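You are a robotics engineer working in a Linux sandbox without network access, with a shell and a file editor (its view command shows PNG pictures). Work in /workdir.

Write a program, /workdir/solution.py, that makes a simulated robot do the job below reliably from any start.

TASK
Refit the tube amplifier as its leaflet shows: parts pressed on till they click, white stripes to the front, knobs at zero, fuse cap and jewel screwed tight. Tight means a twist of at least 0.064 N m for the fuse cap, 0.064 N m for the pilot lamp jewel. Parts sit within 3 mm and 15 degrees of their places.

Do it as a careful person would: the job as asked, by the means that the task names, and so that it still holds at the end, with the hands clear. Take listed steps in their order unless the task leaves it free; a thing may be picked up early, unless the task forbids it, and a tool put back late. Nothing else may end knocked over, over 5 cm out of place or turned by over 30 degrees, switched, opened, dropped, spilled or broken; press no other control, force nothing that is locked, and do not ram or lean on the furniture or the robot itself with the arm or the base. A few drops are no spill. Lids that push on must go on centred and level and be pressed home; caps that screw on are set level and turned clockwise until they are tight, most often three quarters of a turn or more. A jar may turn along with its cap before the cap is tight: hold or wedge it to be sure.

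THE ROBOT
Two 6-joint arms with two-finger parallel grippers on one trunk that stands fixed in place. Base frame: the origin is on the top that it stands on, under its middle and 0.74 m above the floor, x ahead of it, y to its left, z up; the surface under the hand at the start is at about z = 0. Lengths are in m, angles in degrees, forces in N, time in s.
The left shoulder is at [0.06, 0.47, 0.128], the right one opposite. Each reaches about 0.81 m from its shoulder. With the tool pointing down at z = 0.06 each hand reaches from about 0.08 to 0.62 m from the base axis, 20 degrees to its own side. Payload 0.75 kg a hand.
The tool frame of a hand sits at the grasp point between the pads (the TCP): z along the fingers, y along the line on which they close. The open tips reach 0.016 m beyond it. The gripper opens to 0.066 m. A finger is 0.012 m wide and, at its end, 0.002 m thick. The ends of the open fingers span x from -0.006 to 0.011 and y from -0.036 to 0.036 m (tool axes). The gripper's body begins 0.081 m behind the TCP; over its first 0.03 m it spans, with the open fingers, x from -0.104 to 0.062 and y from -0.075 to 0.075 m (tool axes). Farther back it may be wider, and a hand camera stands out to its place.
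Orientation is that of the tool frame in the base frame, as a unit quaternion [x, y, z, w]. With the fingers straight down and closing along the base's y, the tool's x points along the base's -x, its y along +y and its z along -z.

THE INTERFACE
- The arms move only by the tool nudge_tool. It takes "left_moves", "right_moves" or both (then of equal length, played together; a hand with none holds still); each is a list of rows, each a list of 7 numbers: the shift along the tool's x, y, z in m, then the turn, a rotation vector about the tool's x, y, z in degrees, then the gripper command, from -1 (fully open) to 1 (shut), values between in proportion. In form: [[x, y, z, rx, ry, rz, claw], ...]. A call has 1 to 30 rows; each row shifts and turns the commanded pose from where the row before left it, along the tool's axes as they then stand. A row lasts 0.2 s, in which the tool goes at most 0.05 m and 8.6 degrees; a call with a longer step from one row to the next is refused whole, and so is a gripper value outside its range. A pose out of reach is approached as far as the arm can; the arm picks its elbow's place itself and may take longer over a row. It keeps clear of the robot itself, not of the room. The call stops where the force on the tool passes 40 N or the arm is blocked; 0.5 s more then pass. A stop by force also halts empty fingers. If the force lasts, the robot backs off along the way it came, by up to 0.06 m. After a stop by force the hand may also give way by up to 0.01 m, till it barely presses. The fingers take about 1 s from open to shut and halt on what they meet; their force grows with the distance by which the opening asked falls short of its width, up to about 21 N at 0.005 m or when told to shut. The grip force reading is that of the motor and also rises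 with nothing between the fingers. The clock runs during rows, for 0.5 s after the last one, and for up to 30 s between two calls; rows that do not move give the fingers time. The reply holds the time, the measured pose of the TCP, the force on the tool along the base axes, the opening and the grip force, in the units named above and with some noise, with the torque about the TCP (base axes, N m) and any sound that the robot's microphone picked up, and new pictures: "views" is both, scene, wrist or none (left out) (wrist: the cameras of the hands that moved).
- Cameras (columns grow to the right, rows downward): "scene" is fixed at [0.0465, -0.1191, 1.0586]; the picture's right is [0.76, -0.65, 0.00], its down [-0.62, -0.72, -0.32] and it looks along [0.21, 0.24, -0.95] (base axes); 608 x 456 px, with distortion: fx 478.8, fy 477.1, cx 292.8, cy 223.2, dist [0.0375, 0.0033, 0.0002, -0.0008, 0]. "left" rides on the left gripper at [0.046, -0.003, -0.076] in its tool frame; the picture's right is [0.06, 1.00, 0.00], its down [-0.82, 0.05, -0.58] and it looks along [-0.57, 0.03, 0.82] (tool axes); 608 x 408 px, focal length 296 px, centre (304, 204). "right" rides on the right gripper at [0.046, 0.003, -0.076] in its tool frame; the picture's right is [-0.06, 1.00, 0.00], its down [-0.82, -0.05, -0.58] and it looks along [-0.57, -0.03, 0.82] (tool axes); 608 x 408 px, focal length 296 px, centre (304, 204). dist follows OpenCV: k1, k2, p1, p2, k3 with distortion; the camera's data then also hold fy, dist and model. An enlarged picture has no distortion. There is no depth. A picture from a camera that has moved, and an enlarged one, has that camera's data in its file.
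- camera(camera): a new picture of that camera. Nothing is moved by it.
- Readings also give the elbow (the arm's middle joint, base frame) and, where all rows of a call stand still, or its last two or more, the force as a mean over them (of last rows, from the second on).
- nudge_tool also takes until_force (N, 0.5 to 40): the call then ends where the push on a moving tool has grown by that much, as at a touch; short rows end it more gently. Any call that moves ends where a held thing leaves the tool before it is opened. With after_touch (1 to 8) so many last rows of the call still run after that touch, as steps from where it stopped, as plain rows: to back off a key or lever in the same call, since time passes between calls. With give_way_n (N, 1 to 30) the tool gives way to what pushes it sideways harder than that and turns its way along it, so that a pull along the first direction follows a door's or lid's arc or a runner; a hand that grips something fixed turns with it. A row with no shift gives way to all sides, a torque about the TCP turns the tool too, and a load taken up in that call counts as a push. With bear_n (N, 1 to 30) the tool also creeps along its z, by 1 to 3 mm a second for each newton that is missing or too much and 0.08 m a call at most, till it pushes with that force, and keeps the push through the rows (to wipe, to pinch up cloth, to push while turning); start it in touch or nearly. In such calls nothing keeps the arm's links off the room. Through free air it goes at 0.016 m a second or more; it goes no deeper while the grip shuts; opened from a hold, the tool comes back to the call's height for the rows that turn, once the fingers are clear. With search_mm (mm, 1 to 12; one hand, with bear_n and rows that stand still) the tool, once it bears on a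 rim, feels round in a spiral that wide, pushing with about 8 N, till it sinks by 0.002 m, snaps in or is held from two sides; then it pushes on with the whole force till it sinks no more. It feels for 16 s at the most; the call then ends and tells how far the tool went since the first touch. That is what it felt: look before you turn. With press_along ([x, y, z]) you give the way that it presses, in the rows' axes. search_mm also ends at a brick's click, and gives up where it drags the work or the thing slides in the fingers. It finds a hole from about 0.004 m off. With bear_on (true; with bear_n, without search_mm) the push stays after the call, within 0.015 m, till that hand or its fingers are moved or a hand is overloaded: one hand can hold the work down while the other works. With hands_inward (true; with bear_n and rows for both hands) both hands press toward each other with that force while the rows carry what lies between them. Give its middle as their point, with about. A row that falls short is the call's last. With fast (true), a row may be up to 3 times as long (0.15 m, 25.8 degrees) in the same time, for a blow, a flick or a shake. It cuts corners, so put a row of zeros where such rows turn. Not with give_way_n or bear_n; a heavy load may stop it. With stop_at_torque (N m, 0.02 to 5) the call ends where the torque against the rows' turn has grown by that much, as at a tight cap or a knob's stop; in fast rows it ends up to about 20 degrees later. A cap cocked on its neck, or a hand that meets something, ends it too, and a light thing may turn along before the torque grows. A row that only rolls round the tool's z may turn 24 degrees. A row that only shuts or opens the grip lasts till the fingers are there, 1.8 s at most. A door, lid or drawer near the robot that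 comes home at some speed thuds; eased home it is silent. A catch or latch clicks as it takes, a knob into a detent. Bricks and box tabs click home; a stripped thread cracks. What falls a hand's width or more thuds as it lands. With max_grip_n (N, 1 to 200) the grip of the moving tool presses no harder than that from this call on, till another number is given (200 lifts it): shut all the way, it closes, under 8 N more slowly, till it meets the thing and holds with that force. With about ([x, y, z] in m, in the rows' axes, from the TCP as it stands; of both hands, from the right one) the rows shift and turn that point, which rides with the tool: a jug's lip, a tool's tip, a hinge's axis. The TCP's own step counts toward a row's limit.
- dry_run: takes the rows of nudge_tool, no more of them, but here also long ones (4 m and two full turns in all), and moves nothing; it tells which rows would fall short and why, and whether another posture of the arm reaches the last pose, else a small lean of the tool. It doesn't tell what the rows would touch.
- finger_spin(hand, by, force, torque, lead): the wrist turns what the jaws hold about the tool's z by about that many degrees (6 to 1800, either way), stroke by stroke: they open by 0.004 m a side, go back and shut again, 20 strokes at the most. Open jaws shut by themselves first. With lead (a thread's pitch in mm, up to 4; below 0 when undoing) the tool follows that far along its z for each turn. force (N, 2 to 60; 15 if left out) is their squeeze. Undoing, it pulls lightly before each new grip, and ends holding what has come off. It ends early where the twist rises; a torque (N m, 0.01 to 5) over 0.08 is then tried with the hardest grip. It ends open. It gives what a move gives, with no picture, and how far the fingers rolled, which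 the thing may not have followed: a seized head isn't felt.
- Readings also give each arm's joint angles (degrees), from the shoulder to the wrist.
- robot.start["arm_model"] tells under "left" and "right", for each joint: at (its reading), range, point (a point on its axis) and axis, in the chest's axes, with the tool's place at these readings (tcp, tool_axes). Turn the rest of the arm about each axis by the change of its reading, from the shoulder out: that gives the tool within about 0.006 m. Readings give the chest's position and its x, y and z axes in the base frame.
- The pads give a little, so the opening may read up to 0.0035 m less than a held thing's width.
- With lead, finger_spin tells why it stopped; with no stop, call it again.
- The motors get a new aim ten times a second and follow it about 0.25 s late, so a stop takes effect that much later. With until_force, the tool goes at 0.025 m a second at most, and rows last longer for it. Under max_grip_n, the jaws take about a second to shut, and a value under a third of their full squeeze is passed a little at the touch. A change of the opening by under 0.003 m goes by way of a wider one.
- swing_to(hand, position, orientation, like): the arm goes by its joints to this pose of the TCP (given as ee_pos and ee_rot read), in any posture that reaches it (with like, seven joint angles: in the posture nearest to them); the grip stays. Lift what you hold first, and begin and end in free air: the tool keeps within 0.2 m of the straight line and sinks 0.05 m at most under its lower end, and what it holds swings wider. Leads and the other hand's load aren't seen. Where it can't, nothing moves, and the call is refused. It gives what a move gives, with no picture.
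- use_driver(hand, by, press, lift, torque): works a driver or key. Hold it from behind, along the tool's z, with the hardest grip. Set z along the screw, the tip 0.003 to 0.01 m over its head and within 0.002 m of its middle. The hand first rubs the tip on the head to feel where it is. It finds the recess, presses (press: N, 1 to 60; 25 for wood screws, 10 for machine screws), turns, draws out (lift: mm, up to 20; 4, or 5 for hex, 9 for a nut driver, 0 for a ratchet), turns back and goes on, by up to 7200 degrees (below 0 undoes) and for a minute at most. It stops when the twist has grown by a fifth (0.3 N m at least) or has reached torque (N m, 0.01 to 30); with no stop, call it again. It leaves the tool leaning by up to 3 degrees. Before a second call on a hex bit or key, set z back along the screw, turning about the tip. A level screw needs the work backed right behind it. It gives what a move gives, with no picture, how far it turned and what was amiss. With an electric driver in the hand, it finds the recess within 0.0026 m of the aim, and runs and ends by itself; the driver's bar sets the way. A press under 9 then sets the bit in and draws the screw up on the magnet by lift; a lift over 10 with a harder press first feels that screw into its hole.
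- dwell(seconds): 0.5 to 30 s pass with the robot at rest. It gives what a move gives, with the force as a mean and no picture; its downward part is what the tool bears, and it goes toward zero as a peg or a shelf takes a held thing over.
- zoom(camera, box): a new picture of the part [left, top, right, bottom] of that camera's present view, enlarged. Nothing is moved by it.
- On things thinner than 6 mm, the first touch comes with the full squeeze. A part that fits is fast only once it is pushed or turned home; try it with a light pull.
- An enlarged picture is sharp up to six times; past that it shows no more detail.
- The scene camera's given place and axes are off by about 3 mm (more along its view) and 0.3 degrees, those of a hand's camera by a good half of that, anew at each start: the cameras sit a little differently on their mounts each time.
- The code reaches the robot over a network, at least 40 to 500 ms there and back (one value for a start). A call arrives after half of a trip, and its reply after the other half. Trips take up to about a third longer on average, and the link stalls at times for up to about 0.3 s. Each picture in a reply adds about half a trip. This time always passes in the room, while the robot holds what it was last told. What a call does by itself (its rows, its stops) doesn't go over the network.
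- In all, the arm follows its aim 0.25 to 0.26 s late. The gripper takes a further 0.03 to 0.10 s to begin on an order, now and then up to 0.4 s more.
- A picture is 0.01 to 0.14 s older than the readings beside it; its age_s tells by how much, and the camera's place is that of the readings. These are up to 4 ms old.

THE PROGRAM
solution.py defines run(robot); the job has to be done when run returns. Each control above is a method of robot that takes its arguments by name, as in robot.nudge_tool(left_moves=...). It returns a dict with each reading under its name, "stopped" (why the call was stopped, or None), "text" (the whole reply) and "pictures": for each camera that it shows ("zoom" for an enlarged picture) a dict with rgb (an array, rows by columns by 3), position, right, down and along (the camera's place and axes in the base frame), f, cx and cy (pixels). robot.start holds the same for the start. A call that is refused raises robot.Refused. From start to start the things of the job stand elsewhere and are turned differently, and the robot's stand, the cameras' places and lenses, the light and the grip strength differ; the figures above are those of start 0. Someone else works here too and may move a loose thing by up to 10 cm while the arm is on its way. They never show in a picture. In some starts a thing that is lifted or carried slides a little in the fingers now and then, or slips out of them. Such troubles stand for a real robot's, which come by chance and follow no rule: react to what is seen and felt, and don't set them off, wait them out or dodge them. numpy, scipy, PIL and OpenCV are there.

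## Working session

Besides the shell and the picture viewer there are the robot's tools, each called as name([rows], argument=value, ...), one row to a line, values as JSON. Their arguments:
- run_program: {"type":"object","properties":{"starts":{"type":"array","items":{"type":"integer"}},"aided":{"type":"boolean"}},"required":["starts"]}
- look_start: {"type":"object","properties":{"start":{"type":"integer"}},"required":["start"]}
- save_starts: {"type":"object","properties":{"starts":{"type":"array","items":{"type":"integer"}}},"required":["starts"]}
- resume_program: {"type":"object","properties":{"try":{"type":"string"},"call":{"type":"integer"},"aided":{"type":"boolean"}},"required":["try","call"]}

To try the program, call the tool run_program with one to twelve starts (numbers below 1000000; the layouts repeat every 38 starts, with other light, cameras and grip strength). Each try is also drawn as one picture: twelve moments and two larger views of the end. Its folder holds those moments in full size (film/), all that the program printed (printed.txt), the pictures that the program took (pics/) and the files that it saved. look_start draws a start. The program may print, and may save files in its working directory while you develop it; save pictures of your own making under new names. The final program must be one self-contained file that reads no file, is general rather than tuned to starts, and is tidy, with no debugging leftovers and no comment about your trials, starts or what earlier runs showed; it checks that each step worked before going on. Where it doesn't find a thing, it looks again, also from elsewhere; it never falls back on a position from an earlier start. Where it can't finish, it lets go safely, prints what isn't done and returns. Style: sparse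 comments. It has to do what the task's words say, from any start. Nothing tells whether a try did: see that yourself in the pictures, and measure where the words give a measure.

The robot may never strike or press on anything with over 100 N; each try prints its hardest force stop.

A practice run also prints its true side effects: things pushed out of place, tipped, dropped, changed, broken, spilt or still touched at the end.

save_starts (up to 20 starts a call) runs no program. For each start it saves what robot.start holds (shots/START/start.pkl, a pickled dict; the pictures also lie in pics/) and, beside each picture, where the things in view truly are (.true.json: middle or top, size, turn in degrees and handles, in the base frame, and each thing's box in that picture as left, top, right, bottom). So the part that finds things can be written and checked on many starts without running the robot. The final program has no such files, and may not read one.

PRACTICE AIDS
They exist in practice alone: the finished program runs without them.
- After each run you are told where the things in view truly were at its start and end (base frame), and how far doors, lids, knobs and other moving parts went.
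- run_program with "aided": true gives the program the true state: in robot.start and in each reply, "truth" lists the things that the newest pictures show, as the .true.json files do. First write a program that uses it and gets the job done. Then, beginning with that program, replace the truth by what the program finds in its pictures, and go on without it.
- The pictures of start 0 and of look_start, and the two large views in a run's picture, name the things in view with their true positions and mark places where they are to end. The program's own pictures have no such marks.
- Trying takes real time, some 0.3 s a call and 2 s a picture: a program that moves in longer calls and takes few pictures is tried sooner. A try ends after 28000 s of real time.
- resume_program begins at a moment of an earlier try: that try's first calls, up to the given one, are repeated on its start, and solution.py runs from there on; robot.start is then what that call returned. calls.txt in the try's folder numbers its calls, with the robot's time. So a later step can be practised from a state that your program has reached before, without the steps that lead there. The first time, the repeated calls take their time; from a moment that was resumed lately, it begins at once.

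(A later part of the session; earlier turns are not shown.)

```bash
cd /workdir; ls; wc -l src/*.py
```

```text
pics
runs
shots
solution.py
src
src_027
src_029
start0
tmp
tools
   138 src/a_geom.py
   241 src/b_print.py
    95 src/b_shape.py
   114 src/b_sight.py
   154 src/b_spot.py
   236 src/c_arm.py
   130 src/d_cell.py
   253 src/e_bench.py
   125 src/f_plan.py
   479 src/g_job.py
    45 src/z_dev.py
  2010 total
```

```bash
cd /workdir; cat src/a_geom.py src/b_sight.py
```

```text
import re
from collections import namedtuple
from functools import lru_cache

import cv2
import numpy as np
from scipy.ndimage import binary_dilation, label, median_filter
from scipy.spatial.transform import Rotation as Rot

inv, norm, rad, deg = np.linalg.inv, np.linalg.norm, np.radians, np.degrees
UP = np.array([0., 0, 1])


def rx(a):
    c, s = np.cos(a), np.sin(a)
    return np.array([[1, 0, 0], [0, c, -s], [0, s, c]])


def ry(a):
    c, s = np.cos(a), np.sin(a)
    return np.array([[c, 0, s], [0, 1, 0], [-s, 0, c]])


def rz(a):
    c, s = np.cos(a), np.sin(a)
    return np.array([[c, -s, 0], [s, c, 0], [0, 0, 1]])


def turn(v):
    return cv2.Rodrigues(np.array(v, float))[0]


def rotvec(R):
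    v = np.array([R[2, 1] - R[1, 2], R[0, 2] - R[2, 0], R[1, 0] - R[0, 1]]) / 2
    s, c = norm(v), (np.trace(R) - 1) / 2
    if c < -.9:
        return Rot.from_matrix(R).as_rotvec()
    return v * np.arctan2(s, c) / s if s > 1e-12 else v


def swing(a, b):
    """The least turn that takes direction a to b."""
    axis = np.cross(a, b)
    return turn(axis * np.arctan2(norm(axis), a @ b) / (norm(axis) + 1e-12))


def pose(R=np.eye(3), p=(0, 0, 0)):
    T = np.eye(4)
    T[:3, :3], T[:3, 3] = R, p
    return T


def shifted(T, x):
    return pose(turn(x[:3]) @ T[:3, :3], T[:3, 3] + x[3:])


def moved(T, d):
    return pose(T[:3, :3], T[:3, 3] + d)


def about(axis, point, angle):
    """The twist that turns a pose about a point, given from its origin."""
    return angle * np.r_[axis, np.cross(point, axis)]


def gap(A, B):
    return np.r_[rotvec(A[:3, :3] @ B[:3, :3].T), A[:3, 3] - B[:3, 3]]


def apply(T, X):
    return np.asarray(X) @ T[:3, :3].T + T[:3, 3]


def unit(v):
    return v / norm(v, axis=-1, keepdims=True)


def wrap(a):
    return (a + np.pi) % (2 * np.pi) - np.pi


def first(tries):
    return next((t for t in tries if t is not None), None)


def jacobian(f, x, h=1e-6):
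    r = f(x)
    return r, np.stack([(f(x + h * e) - r) / h for e in np.eye(len(x))], 1)


def downward(yaw=0., pitch=0.):
    """Tool pointing down; a positive pitch swings the fingers away from the camera's side."""
    return rz(yaw) @ ry(np.pi - pitch)


# ---------------------------------------------------------------- arm geometry

LIMITS = rad([[-175, -104, 24, -118, 12, -175], [175, 70, 178, 118, 126, 175]])
UPPER, FORE, HAND = np.array([.0596, 0, .3]), .3, .1998


def shoulder(sign):
    return np.array([.06, -.47 * sign, .128])


def chain(sign, q):
    """Tool pose, elbow, wrist and the joint axes."""
    A = rz(sign * q[0]) @ ry(q[1])
    B = A @ ry(q[2])
    C = B @ rz(sign * q[3]) @ ry(q[4])
    elbow = shoulder(sign) + A @ UPPER
    wrist = elbow + FORE * B[:, 2]
    axes = np.array([sign * UP, A[:, 1], A[:, 1], sign * B[:, 2], C[:, 1], sign * C[:, 2]])
    return pose(C @ rz(sign * q[5]), wrist + HAND * C[:, 2]), elbow, wrist, axes


def solve(sign, T):
    """Joint angles for a tool pose, or None."""
    w = T[:3, 3] - HAND * T[:3, 2] - shoulder(sign)
    waist, upper, bend = np.arctan2(w[1], w[0]), norm(UPPER), np.arctan2(UPPER[0], UPPER[2])
    c = (w @ w - upper ** 2 - FORE ** 2) / (2 * upper * FORE)
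    if abs(c) > .995:
        return None
    e = np.arccos(c)
    lift = np.arctan2(norm(w[:2]), w[2]) - np.arctan2(FORE * np.sin(e), upper + FORE * c) - bend
    M = (rz(waist) @ ry(lift + e + bend)).T @ T[:3, :3]
    return np.array([sign * waist, lift, e + bend, sign * np.arctan2(M[1, 2], M[0, 2]),
                     np.arccos(np.clip(M[2, 2], -1, 1)), sign * np.arctan2(M[2, 1], -M[2, 0])])


def weight_torque(sign, q):
    T, elbow, wrist, axes = chain(sign, q)
    base = shoulder(sign)
    hand = .7 * apply(T, [-.01, 0, -.12])
    fore = .35 * (elbow + wrist)
    upper = .8 * (.3 * base + .7 * elbow)
    lever = np.array([0 * base, hand + fore + upper - 2.2 * base, hand + fore - 1.4 * elbow] + [hand - .7 * wrist] * 3)
    return 9.8 * (lever[:, 0] * axes[:, 1] - lever[:, 1] * axes[:, 0])


def facing(P, view):
    eye = apply(inv(P), view.T[:3, 3])
    return P @ pose(rz(np.arctan2(eye[1], eye[0]))), np.array([norm(eye[:2]), 0, eye[2]])


class Outline:
    """The edges that a part at a pose should show in a close view."""
    WIDTHS = .0012, .0008, .0004, .0003, .0003

    def __init__(self, view, shape, P, width, lowest):
        F, eye = facing(P, view)
        X, N, a, b = shape.edges(eye, min(1.5 * width, shape.radius / 3.5))
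        clear = np.isin(shape.names, ('bench', 'glass'))
        self.step = shape.tints[b] - shape.tints[a]
        weight = np.where(clear[a] & clear[b], .2, np.clip(norm(self.step, axis=1), .4, 1)) * (X[:, 2] >= lowest)
        self.X, N, self.weight = self.details(shape, P, eye, X[:, 2], apply(F, X), N @ F[:3, :3].T, weight)
        self.view, self.U = view, view.project(self.X)
        self.normal = unit(view.project(self.X + 1e-4 * N) - self.U)
        self.scale = view.K[0, 0] / norm(self.X.mean(0) - view.T[:3, 3])
        self.width = max(width * self.scale, 1.)
        self.weight *= view.shows(self.U)

    def details(self, shape, P, eye, heights, X, N, weight):
        weight = np.where(weight > 0, np.maximum(weight, .6), 0)
        if not shape.lines or eye[2] < 2 * shape.height:
            return X, N, weight
        ends = np.array([(a, b) for line in shape.lines for a, b in zip(line, line[1:])]) / 1000
        ends = apply(P, np.dstack([ends, np.full(ends.shape[:2], shape.height)]))
        ends = np.repeat(ends, 1 + (norm(ends[:, 1] - ends[:, 0], axis=1) / .0015).astype(int), 0)
        along = ends[:, 1] - ends[:, 0]
        on_top, low = ends[:, 0] + along * (.2 + np.arange(len(ends)) * .37 % .6)[:, None], heights < .0035
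        normals = unit(np.cross(on_top - apply(P, eye[2] * UP), along))
        return np.r_[X[low], on_top], np.r_[N[low], normals], np.r_[weight[low], np.ones(len(ends))]

    def motion(self, P, axes):
        """Pixels that each point moves for each of these twists about the pose."""
        arm = self.X - P[:3, 3]
        return np.stack([(self.view.project(self.X + 1e-4 * (np.cross(a[:3], arm) + a[3:])) - self.U) / 1e-4 for a in axes], -1)

    def score(self, shifts):
        field = self.view.crests(round(2 * np.log2(max(.00015 * self.scale, .9))), round(self.width) / 2)
        seen, (x, y) = lookup(field, self.U + shifts), self.normal.T
        return np.minimum(seen[..., 0] * (x * x - y * y) + seen[..., 1] * (2 * x * y), 1) @ self.weight


class Silhouette(Outline):
    """The steps in colour that a part on the bench should show in a distant view."""
    WIDTHS = .0024, .0012, .0006, .0006

    def details(self, shape, P, eye, heights, X, N, weight):
        return X, N, weight * self.step.any(1)

    def score(self, shifts):
        U, n = self.U + shifts, self.normal * self.width
        seen = self.view.sample(U + n, .6 * self.width) - self.view.sample(U - n, .6 * self.width)
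        size, blind = np.sqrt((seen * seen).sum(-1)), norm(self.step, axis=1) < .3
        return (np.where(blind, size, (seen * unit(self.step + 1e-6)).sum(-1)) / (size + .18) - .35 * blind) @ self.weight


def fit(views, shape, P, axes, lowest=0., Edges=Outline):
    """Move a pose along these twists (each as long as its doubt) until the part's edges meet the pictures'."""
    axes, x, rng = np.array(axes, float), np.zeros(len(axes)), np.random.default_rng(0)
    widths = [w for w in Edges.WIDTHS if w <= max(shape.radius / 3.5, .0008)]
    for level, width in enumerate(widths):
        Q, last = shifted(P, x @ axes), level == len(widths) - 1
        outlines = [Edges(v, shape, Q, width, lowest) for v in views]
        total = sum(o.weight.sum() for o in outlines)
        if total < 3:
            return P, 0.
        moves = [o.motion(Q, axes) for o in outlines]
        J = np.concatenate([np.einsum('nik,ni->nk', m, o.normal) * np.sqrt(o.weight / total)[:, None] / o.width
                            for m, o in zip(moves, outlines)])
        values, basis = np.linalg.eigh(J.T @ J)
        step = np.minimum((.2 if last else .5) / np.sqrt(np.abs(values) + 1e-9), .6)
        count = int(min(np.prod(3.5 / step if level == 0 else step * 0 + 6), 4000 if level == 0 else 1200))
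        draws = rng.normal(size=(count, len(x))) * (.85 if level == 0 else 1.4 * step) * (np.arange(count) > 0)[:, None] @ basis.T
        score = np.concatenate([sum(o.score((d @ m.reshape(-1, len(x)).T).reshape(len(d), -1, 2)) for m, o in zip(moves, outlines))
                                for d in np.array_split(draws, count // 500 + 1)]) / total
        rank = score - .012 * ((draws + x) ** 2).sum(1)
        near = np.exp((rank - rank.max()) / .008)
        x = x + (near @ draws / near.sum() if level > 1 else draws[rank.argmax()])
    return shifted(P, x @ axes), float(score[rank.argmax()])


# Radius and height (mm) of the ends of a part's stripe, its width, and whether it is lighter or darker (0: either).
MARKS = dict(power=((16.2, 17), (16.2, 31), 3, 1), rectifier=((16.2, 17), (16.2, 31), 3, 1),
             capacitor=((7.5, 76), (14.5, 76), 3.2, 0), knob=((3.5, 19.1), (9, 19.1), 1.6, -1))


def find_mark(views, kind, P):
    """The angle of the stripe or pointer in the part's frame, and how clear that is."""
    low, high, width, polarity = MARKS[kind]
    angles, total = rad(np.arange(360)), np.zeros(360)
    out, (r, h) = np.c_[np.cos(angles), np.sin(angles), 0 * angles], np.linspace(low, high, 12).T / 1000
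    X, across = r[:, None, None] * out + h[:, None, None] * UP, np.cross(UP, out) * width / 1000
    for view in views:
        eye = apply(inv(P), view.T[:3, 3])
        size = width / 1000 * view.K[0, 0] / norm(eye - X.mean((0, 1)))
        strips = lambda blur, *offsets: np.array([view.sample(view.project(apply(P, X + k * across)), blur * size) for k in offsets])
        if polarity:
            left, middle, right = strips(.25, -1.1, 0, 1.1).mean(-1) * polarity
            ridge = np.percentile(np.clip(middle - np.maximum(left, right), 0, None), 35, axis=0)
        else:
            steps = norm(np.diff(strips(.05, -1.1, -.72, -.28, .28, .72, 1.1).reshape(6, 3, 4, 360, 3).mean(2), axis=0), axis=-1)
            ridge = .6 * np.log1p(steps[[1, 3]] / (.02 + steps[[0, 4]] + steps[2])).mean((0, 1))
        if low[0] == high[0]:
            ridge *= np.clip((unit(eye[:2] - r[0] * out[:, :2]) * out[:, :2]).sum(1) * 5 - .5, 0, 1)
        total += ridge * (view.shows(view.project(apply(P, X))).mean(0) > .65)
    best = total.argmax()
    off = wrap(angles - angles[best])
    weight = (np.abs(off) < rad(14)) * np.maximum(total - (total[best] + np.median(total)) / 2, 1e-9)
    return angles[best] + weight @ off / weight.sum(), total[best] - total[np.abs(off) > rad(25)].max()
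```

```bash
cd /workdir; cat src/b_print.py src/b_shape.py src/b_spot.py
```

```text
# Sections of a finger (mm): height above the TCP, span along x, thickness.
FINGER = np.array([(-16, -3.5, 8.5, 2), (0, -9, 14, 10), (20, -16, 21, 20), (45, -25, 30, 27), (55, -18, 22, 27), (75, -18, 22, 27)])
BODY = [(-18, 22, 75, 75), (42, 64, 12, 72), (-34, 64, 22, 97), (-110, -34, 26, 97), (-35, 35, 35, 150), (-35, 35, 35, 190)]


def finger(opening, side):
    h = np.r_[-16:44:4., 45, 55, 65, 75]
    x0, x1, thick = (np.interp(h, FINGER[:, 0], column)[:, None] for column in FINGER[:, 1:].T)
    along, across = np.array([0, .25, .5, .75, 1, 0, .25, .5, .75, 1, 0, 1]), np.repeat([0, 1, .5], [5, 5, 2])
    return np.stack(np.broadcast_arrays(x0 + (x1 - x0) * along, side * (500 * opening + thick * across), -h[:, None]), -1).reshape(-1, 3) / 1000


@lru_cache(64)
def hand_points(opening):
    plates = [[(x, y, -h) for x in np.linspace(x0, x1, int((x1 - x0) / 10) + 2) for y in np.linspace(-w, w, int(w / 5) + 2)]
              for x0, x1, w, h in BODY]
    return np.concatenate([finger(opening, -1), finger(opening, 1), np.concatenate(plates) / 1000])


def arm_hulls(sign, q):
    T, elbow, wrist, _ = chain(sign, q)
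    joints, cube = [shoulder(sign) * [1, 1, 0], shoulder(sign), elbow, wrist], corners([-.035] * 3, [.035] * 3)
    return [np.r_[a + cube, b + cube] for a, b in zip(joints, joints[1:])] + [apply(T, hand_points(.066))]


# ---------------------------------------------------------------- pictures

def lookup(image, U):
    flat = np.resize(U.astype(np.float32), (-(-U[..., 0].size // 1024), 1024, 2))
    out = cv2.remap(image, flat, None, cv2.INTER_LINEAR, borderMode=cv2.BORDER_REPLICATE)
    return out.reshape(-1, *image.shape[2:])[:U[..., 0].size].reshape(*U.shape[:-1], *image.shape[2:])


class View:
    """A picture with its camera; T is the camera's pose in the frame being worked in."""

    def __init__(self, pic, T, q=None):
        self.rgb, self.T, self.q = np.ascontiguousarray(pic['rgb'], np.uint8), T, q
        self.K = np.array([[pic['f'], 0, pic['cx'] - .5], [0, pic['f'], pic['cy'] - .5], [0, 0, 1]])
        self.floor = np.float32(.08 * np.percentile(self.grey[::4, ::4], 85) + 1)
        self.blocks, self.wood = [], None
        self.open = np.ones((len(self.rgb) // 4 + 1, self.rgb.shape[1] // 4 + 1), np.uint8)

    def cover(self, points):
        """Leave out what lies behind the hull of these points."""
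        hull = cv2.convexHull(np.int32(np.clip(self.project(points), -1e4, 1e4) / 4))
        cv2.fillConvexPoly(self.open, hull, 0)

    @property
    def grey(self):
        return cv2.transform(self.rgb.astype(np.float32), np.full((1, 3), 1 / 3))

    @lru_cache(8)
    def layer(self, level):
        return cv2.GaussianBlur(cv2.log(self.rgb + self.floor), (0, 0), 2 ** (level / 2))

    @lru_cache(8)
    def crests(self, level, spread):
        """Edges of any contrast, as vectors of twice their angle."""
        sigma, add = 2 ** (level / 2), np.ones((1, 3))
        gx, gy = (cv2.Sobel(self.layer(level), -1, i, 1 - i, scale=sigma / 3.2) for i in (1, 0))
        xx, yy, xy = (cv2.transform(a * b, add) for a, b in ((gx, gx), (gy, gy), (gx, gy)))
        field = np.dstack([xx - yy, 2 * xy]) / (cv2.dilate(xx + yy, np.ones((2 * round(1.5 * sigma) + 1,) * 2)) + .0012)[..., None]
        return cv2.GaussianBlur(field, (0, 0), spread) * np.float32(np.hypot(1, spread / (.7 * sigma)))

    def sample(self, U, blur):
        """Logarithm of the colour at these pixels."""
        return lookup(self.layer(round(2 * np.log2(max(blur, .6)))), U)

    def project(self, X, T=None):
        T = self.T if T is None else T
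        c = (np.asarray(X) - T[:3, 3]) @ T[:3, :3]
        return c[..., :2] / np.maximum(c[..., 2:], 1e-3) * self.K[0, 0] + self.K[:2, 2]

    def rays(self, U):
        U = (np.asarray(U) - self.K[:2, 2]) / self.K[0, 0]
        return unit(np.concatenate([U, np.ones_like(U[..., :1])], -1) @ self.T[:3, :3].T)

    def inside(self, U, margin=1):
        return ((U >= margin) & (U <= np.array(self.rgb.shape[1::-1]) - 1 - margin)).all(-1)

    def shows(self, U):
        return self.inside(U) & (lookup(self.open, U / 4) > 0)


def reported(pic):
    return pose(Rot.from_matrix(np.array([pic['right'], pic['down'], pic['along']]).T).as_matrix(), pic['position'])


def enlarge(robot, camera, T, points, margin):
    """An enlarged picture of these points from a camera at pose T."""
    lens, c = robot.start['pictures'][camera], apply(inv(T), points)
    U = c[:, :2] / np.maximum(c[:, 2:], 1e-3) * lens['f'] + [lens['cx'], lens['cy']]
    size = np.array(lens['rgb'].shape[1::-1])
    half = size / 2 * np.clip((np.ptp(U, axis=0) * (1 + margin) / size).max(), 1 / 6, .98)
    middle = np.clip((U.min(0) + U.max(0)) / 2, half, size - half)
    return robot.zoom(camera=camera, box=[int(v) for v in np.r_[middle - half, middle + half]])['pictures']['zoom']


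def corners(low, high):
    return np.array([[x, y, z] for x in (low[0], high[0]) for y in (low[1], high[1]) for z in (low[2], high[2])])


def vertex(y):
    return .5 * (y[0] - y[2]) / np.minimum(y[0] - 2 * y[1] + y[2], -1e-9)


# ---------------------------------------------------------------- the chassis and its print

DECK = .056
DIALS, FRONT_ROW = [-125, -84, -43, -2, 39], 66
WORDS = [('POWER', -112.3, -28.3, 7.73), ('POWER', -52.3, -28.3, 7.73), ('RECTIFIER', 7.8, -28.35, 6.63),
         ('PREAMP', -112.2, 31.55, 7.3), ('PREAMP', -57.15, 31.55, 7.3), ('PREAMP', -2.1, 31.5, 7.3),
         ('FILTER', 57.7, 39.5, 7.58), ('FILTER', 115.6, 39.5, 7.58), ('GAIN', -125.1, 88.55, 7.2),
         ('BASS', -84.2, 88.55, 7.2), ('MIDDLE', -43.25, 88.55, 7.44), ('TREBLE', -2.3, 88.55, 7.44),
         ('VOLUME', 38.75, 88.4, 7.11), ('PILOT', 82.65, 88.4, 7.2), ('FUSE 2', 121.15, 88.45, 6.96)]
ARROWS = [(-112, -35.1), (-52, -35.1), (8, -35.1), (57.9, 32.75), (115.8, 32.75)]
ADVANCE = dict(zip('ABCDEFGILMNOPRSTUVW 012', [.722, .722, .722, .722, .667, .611, .778, .278, .611, .833, .722, .778,
                                               .667, .722, .667, .611, .722, .667, .944, .278, .556, .556, .556]))


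def on_deck(u, v, h=0):
    """Chassis frame (m) from millimetres to the right, to the front and up from the deck's middle."""
    return np.array([-v, -u, h]) / 1000


def lettering(text, em):
    out = np.zeros((round(.7 * em), round(sum(ADVANCE[c] for c in text) * em)), np.float32)
    x = 0
    for c in text:
        if c != ' ':
            glyph = cv2.putText(np.zeros((200, 200), np.uint8), c, (30, 160), cv2.FONT_HERSHEY_SIMPLEX, 5, 255, 25)
            a, b, w, h = cv2.boundingRect(glyph)
            i = round(x + em * (.01 if c in 'ATVW' else .04 if c in 'COGS012' else .067))
            j = round(x + em * (ADVANCE[c] - (.067 if c in 'IMNU' else .01 if c in 'ATVW' else .035)))
            out[:, i:j] = cv2.resize(glyph[b:b + h, a:a + w], (j - i, len(out)), interpolation=cv2.INTER_AREA) / 255
        x += ADVANCE[c] * em
    return out


class Print:
    """The white print on the deck, used to tell where a camera is."""
    U, V = 180, 125

    def __init__(self):
        s = 12
        sheet = np.zeros((2 * self.V * s, 2 * self.U * s), np.float32)

        def fill(points):
            cv2.fillConvexPoly(sheet, np.int32(np.round(((np.array(points) + [self.U, self.V]) * s - .5) * 16)), 1., shift=4)

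        def write(text, u, v, em):
            w = lettering(text, em * s)
            x, y = round((u + self.U) * s - w.shape[1] / 2), round((v + self.V) * s - w.shape[0] / 2)
            sheet[y:y + w.shape[0], x:x + w.shape[1]] = w
            return w.shape[1] / s

        self.large, self.small = [], []
        for text, u, v, em in WORDS:
            w = write(text, u, v, em)
            self.large.append((u, v, w / 2 + 1, 4))
            self.small += [(u + k * w / 4, v, w / 4 + .5, 3.8) for k in (-1, 1)]
        for u, v in ARROWS:
            fill([(u, v - 2.9), (u + 3.3, v + 2.7), (u - 3.3, v + 2.7)])
            self.small.append((u, v + .8, 5, 3))
        for u in DIALS:
            write('0', u - 14, 79.9, 6.9)
            write('10', u + 13.2, 79.9, 5.7)
            for k in range(-5, 6):
                d = np.array([np.sin(rad(27 * k)), -np.cos(rad(27 * k))])
                n, c, r = d[::-1] * [.45, -.45], np.array([u, FRONT_ROW + .05]), 14.5 if k % 5 else 15.6
                fill([c + 12.2 * d + n, c + r * d + n, c + r * d - n, c + 12.2 * d - n])
            self.large += [(u, 53, 13, 4.5), (u, 79.3, 17, 4.8)]
            self.small += [(u, 53.2, 8, 3.8), (u - 12.7, 64, 3.3, 8.5), (u + 12.7, 64, 3.3, 8.5),
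                           (u - 12.4, 78.7, 4.8, 5), (u + 12.4, 78.7, 5, 5)]
        self.sheets = {k: cv2.GaussianBlur(cv2.resize(sheet, None, fx=k / s, fy=k / s, interpolation=cv2.INTER_AREA),
                                           (0, 0), max(.7, .45 * k)) for k in (1, 2, 4)}

    @staticmethod
    def flatten(view, T, s, U, V):
        A = np.array([[0, -1 / s, V - .5 / s], [-1 / s, 0, U - .5 / s], [0, 0, 1000]]) / 1000
        H = view.K @ inv(T)[:3][:, [0, 1, 3]] @ A
        return cv2.warpPerspective(view.grey, H, (2 * U * s, 2 * V * s), flags=cv2.WARP_INVERSE_MAP | cv2.INTER_CUBIC), H

    def match(self, view, T, s, patches, reach, least):
        flat, H = self.flatten(view, T, s, self.U, self.V)
        r, X, U = int(np.ceil(reach * s)), [], []
        for u, v, a, b in patches:
            x0, x1, y0, y1 = [round(t * s) for t in (u - a + self.U, u + a + self.U, v - b + self.V, v + b + self.V)]
            h = H @ np.array([[x0, x1, x0, x1], [y0, y0, y1, y1], [1, 1, 1, 1]])
            if h[2].min() <= 0 or not view.inside((h[:2] / h[2]).T).all():
                continue
            m = cv2.matchTemplate(flat[y0 - r:y1 + r, x0 - r:x1 + r], self.sheets[s][y0:y1, x0:x1], cv2.TM_CCOEFF_NORMED)
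            _, score, _, (j, k) = cv2.minMaxLoc(m)
            if score > least and 0 < j < 2 * r and 0 < k < 2 * r:
                c = np.array([x0 + x1 - 1, y0 + y1 - 1]) / 2
                h = H @ np.r_[c + [j - r + vertex(m[k, j - 1:j + 2]), k - r + vertex(m[k - 1:k + 2, j])], 1]
                U.append(h[:2] / h[2])
                X.append(on_deck((c[0] + .5) / s - self.U, (c[1] + .5) / s - self.V))
        return np.array(X), np.array(U)

    def locate(self, view, guess, rough=False, doubt=None):
        """The camera's pose in the chassis frame with its covariance, or None."""
        stages = [(1, self.large, 16, .6, 1.5), (2, self.large, 6, .6, .7)] if rough else [(2, self.large, 5, .7, .5)]
        sigma = np.repeat(doubt or ([.05, .01] if rough else [.006, .002]), 3)
        T = guess
        for s, patches, reach, least, noise in stages + [(2, self.small, 2.5, .7, .3), (4, self.small, 1, .75, .12)]:
            X, U = self.match(view, T, s, patches, reach, least)
            if len(X) < (3 if patches is self.large else 5):
                if rough or patches is self.small:
                    return None
                continue
            noise *= (view.K[0, 0] / 296) ** .8
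            for scale in (32, 16, 8, 4, 2, 2, 2):
                r, J = jacobian(lambda x: (view.project(X, shifted(T, x)) - U).ravel() / noise, np.zeros(6))
                miss = norm(r.reshape(-1, 2), axis=1)
                w = np.repeat((1 + (miss / scale) ** 2) ** -2, 2)
                A = J.T @ (J * w[:, None])
                T = shifted(T, -np.linalg.solve(A + np.diag(sigma ** -2), J.T @ (w * r) + gap(T, guess) / sigma ** 2))
        good = (miss < 3).sum()
        if good < max(10 if rough else 5, .65 * len(miss)):
            return None
        return T, inv(A + np.diag(sigma ** -2) / 100), good

    def search(self, view):
        """Rough pose of the chassis in the view's frame."""
        def band(im):
            im = cv2.GaussianBlur(im, (0, 0), 2)
            return cv2.resize(im - cv2.GaussianBlur(im, (0, 0), 6), None, fx=.5, fy=.5, interpolation=cv2.INTER_AREA)

        marks, found, light = band(self.sheets[1][25:-25, 25:-25]), [], view.grey.mean()
        for yaw in range(-42, 43, 3):
            C = pose(rz(rad(yaw)), [.36, .03, DECK])
            flat = self.flatten(view, inv(C) @ view.T, 1, 340, 270)[0]
            ground = cv2.morphologyEx(flat, cv2.MORPH_OPEN, np.ones((5, 5)))
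            thin = np.clip((flat - ground) / (np.abs(ground) + .12 * light), 0, .6)
            _, score, _, (j, k) = cv2.minMaxLoc(cv2.matchTemplate(band(thin), marks, cv2.TM_CCORR))
            found.append((score, C @ pose(p=on_deck(2 * j + 155 - 340, 2 * k + 100 - 270))))
        return [C for _, C in sorted(found, key=lambda t: -t[0])[:4]]


# ---------------------------------------------------------------- shapes of the parts

# Colours as logarithms of the ratio to the bench's red, green and blue.
TINTS = dict(bench=(0, 0, 0), glass=(-.1, -.06, .04), steel=(-.12, -.1, -.04), lid=(-.05, .2, .55), hole=(-1.5, -1.3, -1.),
             dot=(-.7, -.45, -.05), black=(-1.5, -1.4, -1.2), sheen=(-1.1, -.85, -.45), cream=(.25, .42, .55),
             shade=(-.15, -.05, 0), skirt=(-.15, -.05, 0), red=(0, -1.6, -1.1), brass=(-.1, -.3, -1.), gold=(0, -.05, -.6),
             brown=(-.75, -1.3, -1.5), mica=(-.2, 0, .25), chrome=(-.8, -.6, -.3), plate=(-1., -.85, -.55),
             label=(.05, .15, .25), neck=(-.55, -.8, -.75), dusk=(-.9, -.8, -.6), rack=(-.35, -.55, -.55), rim=(-.5, -.9, -.95), stem=(-1.1, -.95, -.7))


class Shape:
    """A solid of revolution, from profiles that run upward: radius and height (mm), tint of the face that ends there."""

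    def __init__(self, *profiles, lines=()):
        faces = [(a[0], a[1], b[0], b[1] + .01 * (a[1] == b[1]), b[2]) for p in profiles for a, b in zip(p, p[1:])]
        self.profiles, self.lines = profiles, lines
        self.faces = np.array([f[:4] for f in faces], float)
        self.names = np.array([f[4] for f in faces] + ['bench'])
        self.tints = np.array([TINTS[n] for n in self.names], np.float32)
        self.rings = np.array([a[:2] for p in profiles for a in p if a[0] > .5 and p[-1][2] != 'plate'], float)
        self.height, self.radius = self.rings[:, 1].max() / 1000, self.rings[:, 0].max() / 1000
        self.cache, self.plain = {}, Shape(*profiles) if lines else self

    def cast(self, eye, rays):
        """The face that each ray shows (-1 for none) and the distance to the first opaque one."""
        r0, h0, r1, h1 = self.faces.T
        k, d = (r1 - r0) / (h1 - h0), rays[:, :, None]
        r = r0 + k * (eye[2] - h0)
        a = d[:, 0] ** 2 + d[:, 1] ** 2 - (k * d[:, 2]) ** 2
        b = eye[0] * d[:, 0] + eye[1] * d[:, 1] - r * k * d[:, 2]
        square = b * b - a * (eye[0] ** 2 + eye[1] ** 2 - r * r)
        t = (np.array([-1, 1])[:, None, None] * np.sqrt(np.abs(square)) - b) / a
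        s = (eye[2] + t * d[:, 2] - h0) / (h1 - h0)
        t = np.where((square > 0) & (s >= 0) & (s <= 1), t, np.inf).min(0)
        ranked = t + 1e4 * (self.names[:-1] == 'glass')
        return np.where(np.isfinite(t.min(1)), ranked.argmin(1), -1), ranked.min(1)

    def edges(self, eye, spacing):
        """Points on the edges seen from an eye at [x, 0, z]: places, normals, faces on either side."""
        key = (round(eye[0] * 500), round(eye[2] * 500), round(spacing * 1e4))
        if key not in self.cache:
            eye, spacing = np.array([2. * key[0] + .01, 0, 2 * key[1]]), key[2] / 10
            X, D = [], []
            for r, h in self.rings:
                n = max(8, int(6.3 * r / spacing))
                a = (np.arange(n) + .5) * 2 * np.pi / n
                X.append(np.c_[r * np.cos(a), r * np.sin(a), h + 0 * a])
                D.append(np.c_[-np.sin(a), np.cos(a), 0 * a])
            for (r0, h0, r1, h1), name in zip(self.faces, self.names):
                c = (r0 + (r1 - r0) / (h1 - h0) * (eye[2] - h0)) / eye[0]
                if abs(c) < 1 and name != 'plate':
                    n = max(1, int(np.hypot(r1 - r0, h1 - h0) * np.hypot(eye[0], 30) / norm(eye) / spacing))
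                    for s in np.sqrt(1 - c * c) * np.array([-1, 1]):
                        a, b = np.array([r0 * c, r0 * s, h0]), np.array([r1 * c, r1 * s, h1])
                        X.append(a + (b - a) * ((np.arange(n) + .5) / n)[:, None])
                        D.append(np.tile(b - a, (n, 1)))
            X, D = np.concatenate(X), np.concatenate(D)
            N = unit(np.cross(X - eye, D))
            (a, near), (b, far) = (self.cast(eye, unit(X + e * N - eye)) for e in (-.03, .03))
            depth = norm(X - eye, axis=1)
            seen = (np.minimum(near, far) > depth - 2) & (self.names[a] != self.names[b])
            self.cache[key] = X[seen] / 1000, N[seen], a[seen], b[seen]
        return self.cache[key]


FLUTES = [(r * np.cos(rad(7.5 * k)), r * np.sin(rad(7.5 * k))) for k, r in enumerate([9.65, 9.65, 10.5, 10.5] * 12)][1:]
POINTER = [(10.6, -.95), (.5, -.95), (.5, .95), (10.6, .95), (10.6, -.95)]
PEG = [(0, 0), (4, 0, 'black'), (4, 14, 'black')]
SHAPES = dict(
    power=Shape(PEG + [(16.15, 14, 'brown'), (16.15, 33.3, 'brown'), (14.7, 33.3, 'rim'), (0, 33.3, 'neck')],
                [(7, 42), (7, 79.5, 'plate')], [(0, 80.5), (12.05, 80.5, 'mica')],
                [(11.5, 89.4), (8.3, 95.5, 'chrome'), (0, 98, 'chrome')],
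                [(14.7, 33.3), (14.7, 91.5, 'glass'), (12.2, 96.7, 'glass'), (6, 100, 'glass'), (0, 101, 'glass')]),
    rectifier=Shape(PEG + [(16.15, 14, 'black'), (16.15, 33, 'black'), (14.5, 33, 'sheen'), (0, 33, 'dusk')],
                    [(6, 42), (6, 70, 'plate')], [(0, 71), (12.05, 71, 'mica')],
                    [(11.5, 80), (8.4, 86, 'chrome'), (0, 88.5, 'chrome')],
                    [(14.5, 33), (19, 54, 'glass'), (14.3, 73, 'glass'), (13, 85, 'glass'), (7, 91, 'glass'), (0, 92, 'glass')]),
    capacitor=Shape(PEG + [(16, 14, 'black'), (16, 22, 'black'), (17.4, 22, 'steel'), (17.4, 74.5, 'steel'),
                           (15.9, 76, 'steel'), (6, 76, 'lid'), (0, 76, 'dot')]),
    preamp=Shape([(0, 16), (9.65, 16, 'mica')], [(6.5, 18), (6.5, 34.4, 'plate')], [(0, 35.4), (9.65, 35.4, 'mica')],
                 [(9.45, 42.2), (7, 47.7, 'chrome'), (0, 50.5, 'chrome')],
                 [(9.7, 7), (10.9, 9, 'glass'), (10.9, 45.5, 'glass'), (7, 51, 'glass'), (1.3, 53, 'glass'), (1.1, 57, 'glass')]),
    shield=Shape([(14.05, 0), (14.05, 63.3, 'steel'), (4.95, 63.3, 'lid'), (0, 63.3, 'hole')]),
    bulb=Shape([(4, 0), (4.55, .8, 'brass'), (4.55, 10, 'brass'), (1.25, 10, 'gold'), (.6, 18.3, 'stem'), (0, 18.3, 'stem')],
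               [(6.2, 10), (6.2, 23, 'glass'), (4, 26.6, 'glass'), (0, 28, 'glass')]),
    fuse=Shape([(3.2, 0), (3.2, 6, 'steel'), (0, 6, 'dot')], [(3.2, 26), (3.2, 31.5, 'steel'), (2.65, 32, 'steel'), (0, 32, 'lid')],
               [(2.85, 6), (2.85, 26, 'glass')]),
    jewel=Shape([(11.6, 0), (11.6, 4, 'steel'), (11.9, 15.8, 'steel'), (10.4, 15.8, 'mica'), (10.4, 22.4, 'red'),
                 (7.6, 27.6, 'red'), (3.8, 29.6, 'red'), (0, 30, 'red')]),
    cap=Shape([(11.2, 0), (11.2, 8.8, 'black'), (11.75, 8.8, 'black'), (11.75, 27.5, 'black'), (0, 27.5, 'sheen')]),
    knob=Shape([(11.5, 0), (11.5, 3, 'shade'), (10.3, 4.4, 'skirt'), (10.25, 19.1, 'shade'), (0, 19.1, 'cream')], lines=(FLUTES, POINTER)))
RACKED = dict(fuse=Shape([(0, 16), (3.7, 16, 'hole')], *SHAPES['fuse'].profiles[1:]),
              preamp=Shape([(0, 7), (7, 7, 'dusk')], *SHAPES['preamp'].profiles))


# ---------------------------------------------------------------- searching the bench

CELL, PLAN = .0015, (500, 760)
TO_BENCH = np.array([[0, -CELL, .75], [-CELL, 0, .64], [0, 0, 1]])
CELLS = np.stack(np.meshgrid(.75 - CELL * np.arange(PLAN[0]), .64 - CELL * np.arange(PLAN[1]), indexing='ij'), -1).astype(np.float32)
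# Seen from above: height (mm) of a part's rings, their radii and how the colour inside differs from that outside.
RINGS = dict(knob=(19, [(10.3, (.25, .42, .55))]), cap=(27, [(11.7, (-1.1, -.85, -.45))]),
             shield=(63.3, [(14, (-.5, 0, .7)), (5, (-1, -1, -1))]), capacitor=(77, [(17, (-.5, 0, .7)), (6, (-1, -1, -1))]))
# Height (mm), radius and colour of the parts that show as a patch.
PATCHES = dict(bulb=(7, 4.5, 'brass'), jewel=(22, 8, 'red'), cap=(20, 9, 'black'))
# Ranges of brightness, warmth and greenness against the bench's.
HUES = np.array([[1 / 3, 1 / 3, 1 / 3], [1, 0, -1], [-.6, 1, -.4]])
COLOURS = dict(bench=[(-.9, .5), (-.13, .17), (-.03, .03)], rack=[(-1., .1), (-.15, .25), (-.12, -.033)],
               brass=[(-1.5, .6), (-.1, 2), (.035, .3)], red=[(-2, .5), (.1, 3), (-2, -.2)],
               black=[(-4, -.6), (-.8, 0), (-.1, .1)], paper=[(-.45, 1), (-.7, -.2), (-.07, .05)])


def cell_of(points):
    return (np.array([.64, .75]) - np.asarray(points)[..., 1::-1]) / CELL


def paint(plan, points, value):
    """Fill the hull of these points."""
    return cv2.fillConvexPoly(plan, cv2.convexHull(np.int32(np.round(cell_of(points) * 8))), value, shift=3)


def from_above(view, image, height, scale=1, nearest=False):
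    """The picture as it falls on a level plane."""
    H = view.K @ inv(view.T)[:3] @ np.array([[1, 0, 0], [0, 1, 0], [0, 0, height], [0, 0, 1]]) @ TO_BENCH
    return cv2.warpPerspective(image, np.diag([1 / scale, 1 / scale, 1]) @ H, PLAN[::-1],
                               flags=cv2.WARP_INVERSE_MAP | (cv2.INTER_NEAREST if nearest else cv2.INTER_LINEAR))


def sharpness(view, height):
    """How well a view shows each cell of a level plane, from 0 to 1."""
    eye = view.T[:3, 3].astype(np.float32)
    square = ((CELLS - eye[:2]) ** 2).sum(-1) + (eye[2] - height) ** 2
    pixel = square / (eye[2] - height) / view.K[0, 0]
    ahead = (CELLS - eye[:2]) @ view.T[:2, 2] + (height - eye[2]) * view.T[2, 2] > 0
    shown = cv2.erode(from_above(view, view.open, height, 4, True), np.ones((9, 9)))
    for block in view.blocks:
        if block[:, 2].max() > height:
            rays = np.c_[block[:, :2], np.maximum(block[:, 2], height)] - eye
            paint(shown, eye + rays * (height - eye[2]) / rays[:, 2:], 0)
    return (shown * ahead / (1 + (pixel / .0014) ** 2)).astype(np.float32)


def ring_kernel(radius):
    n = int(radius / CELL) + 3
    y, x = np.mgrid[-n:n + 1, -n:n + 1].astype(np.float32)
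    r = np.hypot(x, y) + 1e-6
    w = np.exp(-.5 * ((r - radius / CELL) / .7) ** 2)
    return -x / r * w / w.sum(), -y / r * w / w.sum()


def ring_map(views, height, rings):
    total, weights = np.zeros(PLAN, np.float32), np.full(PLAN, .4, np.float32)
    for view in views:
        weight, response = sharpness(view, height / 1000), 0
        for radius, colour in rings:
            flat = from_above(view, cv2.transform(view.layer(0), unit(np.array([colour], float))), height / 1000)
            gx, gy = cv2.Sobel(flat, -1, 1, 0), cv2.Sobel(flat, -1, 0, 1)
            size = cv2.magnitude(gx, gy) + .3
            kx, ky = ring_kernel(radius / 1000)
            response = response + (cv2.filter2D(gx / size, -1, kx) + cv2.filter2D(gy / size, -1, ky)) / len(rings)
        total += weight * cv2.dilate(np.maximum(response, 0), np.ones((3, 3))) ** 2
        weights += weight
    return np.sqrt(cv2.GaussianBlur(total / weights, (0, 0), .8).clip(0))


def peaks(score, count, apart=.015):
    score, found = score.copy(), []
    for _ in range(count):
        _, best, _, (j, i) = cv2.minMaxLoc(score)
        found.append((best, CELLS[i, j].astype(float)))
        cv2.circle(score, (j, i), int(apart / CELL), -1, -1)
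    return found


def bench_hue(views):
    hues = np.concatenate([cv2.transform(v.layer(0)[::8, ::8], HUES).reshape(-1, 3) for v in views])
    return np.median(hues[(hues[:, 1] > .28) & (hues[:, 1] < .7) & (np.abs(hues[:, 2] - .015) < .04)], axis=0)


def coloured(view, name):
    low, high = np.array(COLOURS[name]).T + view.wood
    return cv2.inRange(cv2.transform(view.layer(0), HUES), low, high)


def colour_map(views, name, height):
    """The share of the views that show this colour in each cell of a level plane."""
    total, weights = np.zeros(PLAN, np.float32), np.full(PLAN, .1, np.float32)
    for view in views:
        weight = sharpness(view, height)
        total += weight * from_above(view, coloured(view, name), height) / 255
        weights += weight
    return total / weights


def bare_bench(views, heights):
    """For each height, the cells through which some view shows the bench."""
    bare = np.zeros((len(heights), *PLAN), bool)
    for view in views:
        wood = cv2.morphologyEx(coloured(view, 'bench'), cv2.MORPH_CLOSE, np.ones((2, 2)))
        wood = cv2.erode(cv2.morphologyEx(wood, cv2.MORPH_OPEN, np.ones((9, 9))), np.ones((3, 3)))
        for k, height in enumerate(heights):
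            bare[k] |= (from_above(view, wood, height) > 200) & (sharpness(view, height) > .1)
    return bare


def mean_within(image, outer, inner=0):
    n = int(outer / CELL) + 1
    r = np.hypot(*np.mgrid[-n:n + 1, -n:n + 1]) * CELL
    kernel = ((r <= outer) & (r >= inner)).astype(np.float32)
    return cv2.filter2D(image.astype(np.float32), -1, kernel / kernel.sum())


def patch_map(views, height, radius, colour):
    share, radius = colour_map(views, colour, height / 1000), radius / 1000
    return mean_within(share, radius) - 2 * mean_within(share, 2 * radius + .012, 2 * radius + .004)


RACK = np.array([.108, .08, .02])
RACK_HOLES = dict(power=[(.081, .0533, .006), (.027, -.0533, .006)], rectifier=[(.081, -.0533, .006)],
                  preamp=[(.027, 0, .013), (-.027, .0533, .013), (-.027, -.0533, .013)], fuse=[(-.081, -.0533, .004)])


def find_rack(views):
    share, best = colour_map(views, 'rack', RACK[2]), (-1, None)
    offsets = np.stack(np.mgrid[-100:101, -100:101], -1) * -CELL
    for step, count in ((4, 12), (.5, 5)):
        middle = 0 if best[1] is None else np.arctan2(best[1][1, 0], best[1][0, 0])
        for yaw in middle + rad(step) * np.arange(-count, count + 1):
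            outside = (np.abs(offsets @ rz(yaw)[:2, :2]) - RACK[:2]).max(-1)
            kernel = np.clip(-outside / CELL, -1, 1) * (np.abs(outside) < .014)
            _, score, _, (j, i) = cv2.minMaxLoc(cv2.filter2D(share, -1, (kernel / kernel.clip(0).sum()).astype(np.float32)))
            if score > best[0]:
                best = score, pose(rz(yaw), [*CELLS[i, j], 0])
    return best[1]


def best_views(views, point, count):
    def clear(view):
        way = view.T[:3, 3] - point
        for block in view.blocks:
            X = point + way * np.linspace(.01, .5, 40)[:, None]
            hull = cv2.convexHull(np.float32(block[:, :2]))
            if any(cv2.pointPolygonTest(hull, x[:2], False) > 0 for x in X[X[:, 2] < block[:, 2].max()]):
                return False
        return view.shows(view.project(point + .012 * np.r_[np.eye(3), -np.eye(3)])).all()

    return sorted(filter(clear, views), key=lambda v: norm(v.T[:3, 3] - point) ** 2 / v.T[2, 3] / v.K[0, 0])[:count]
```

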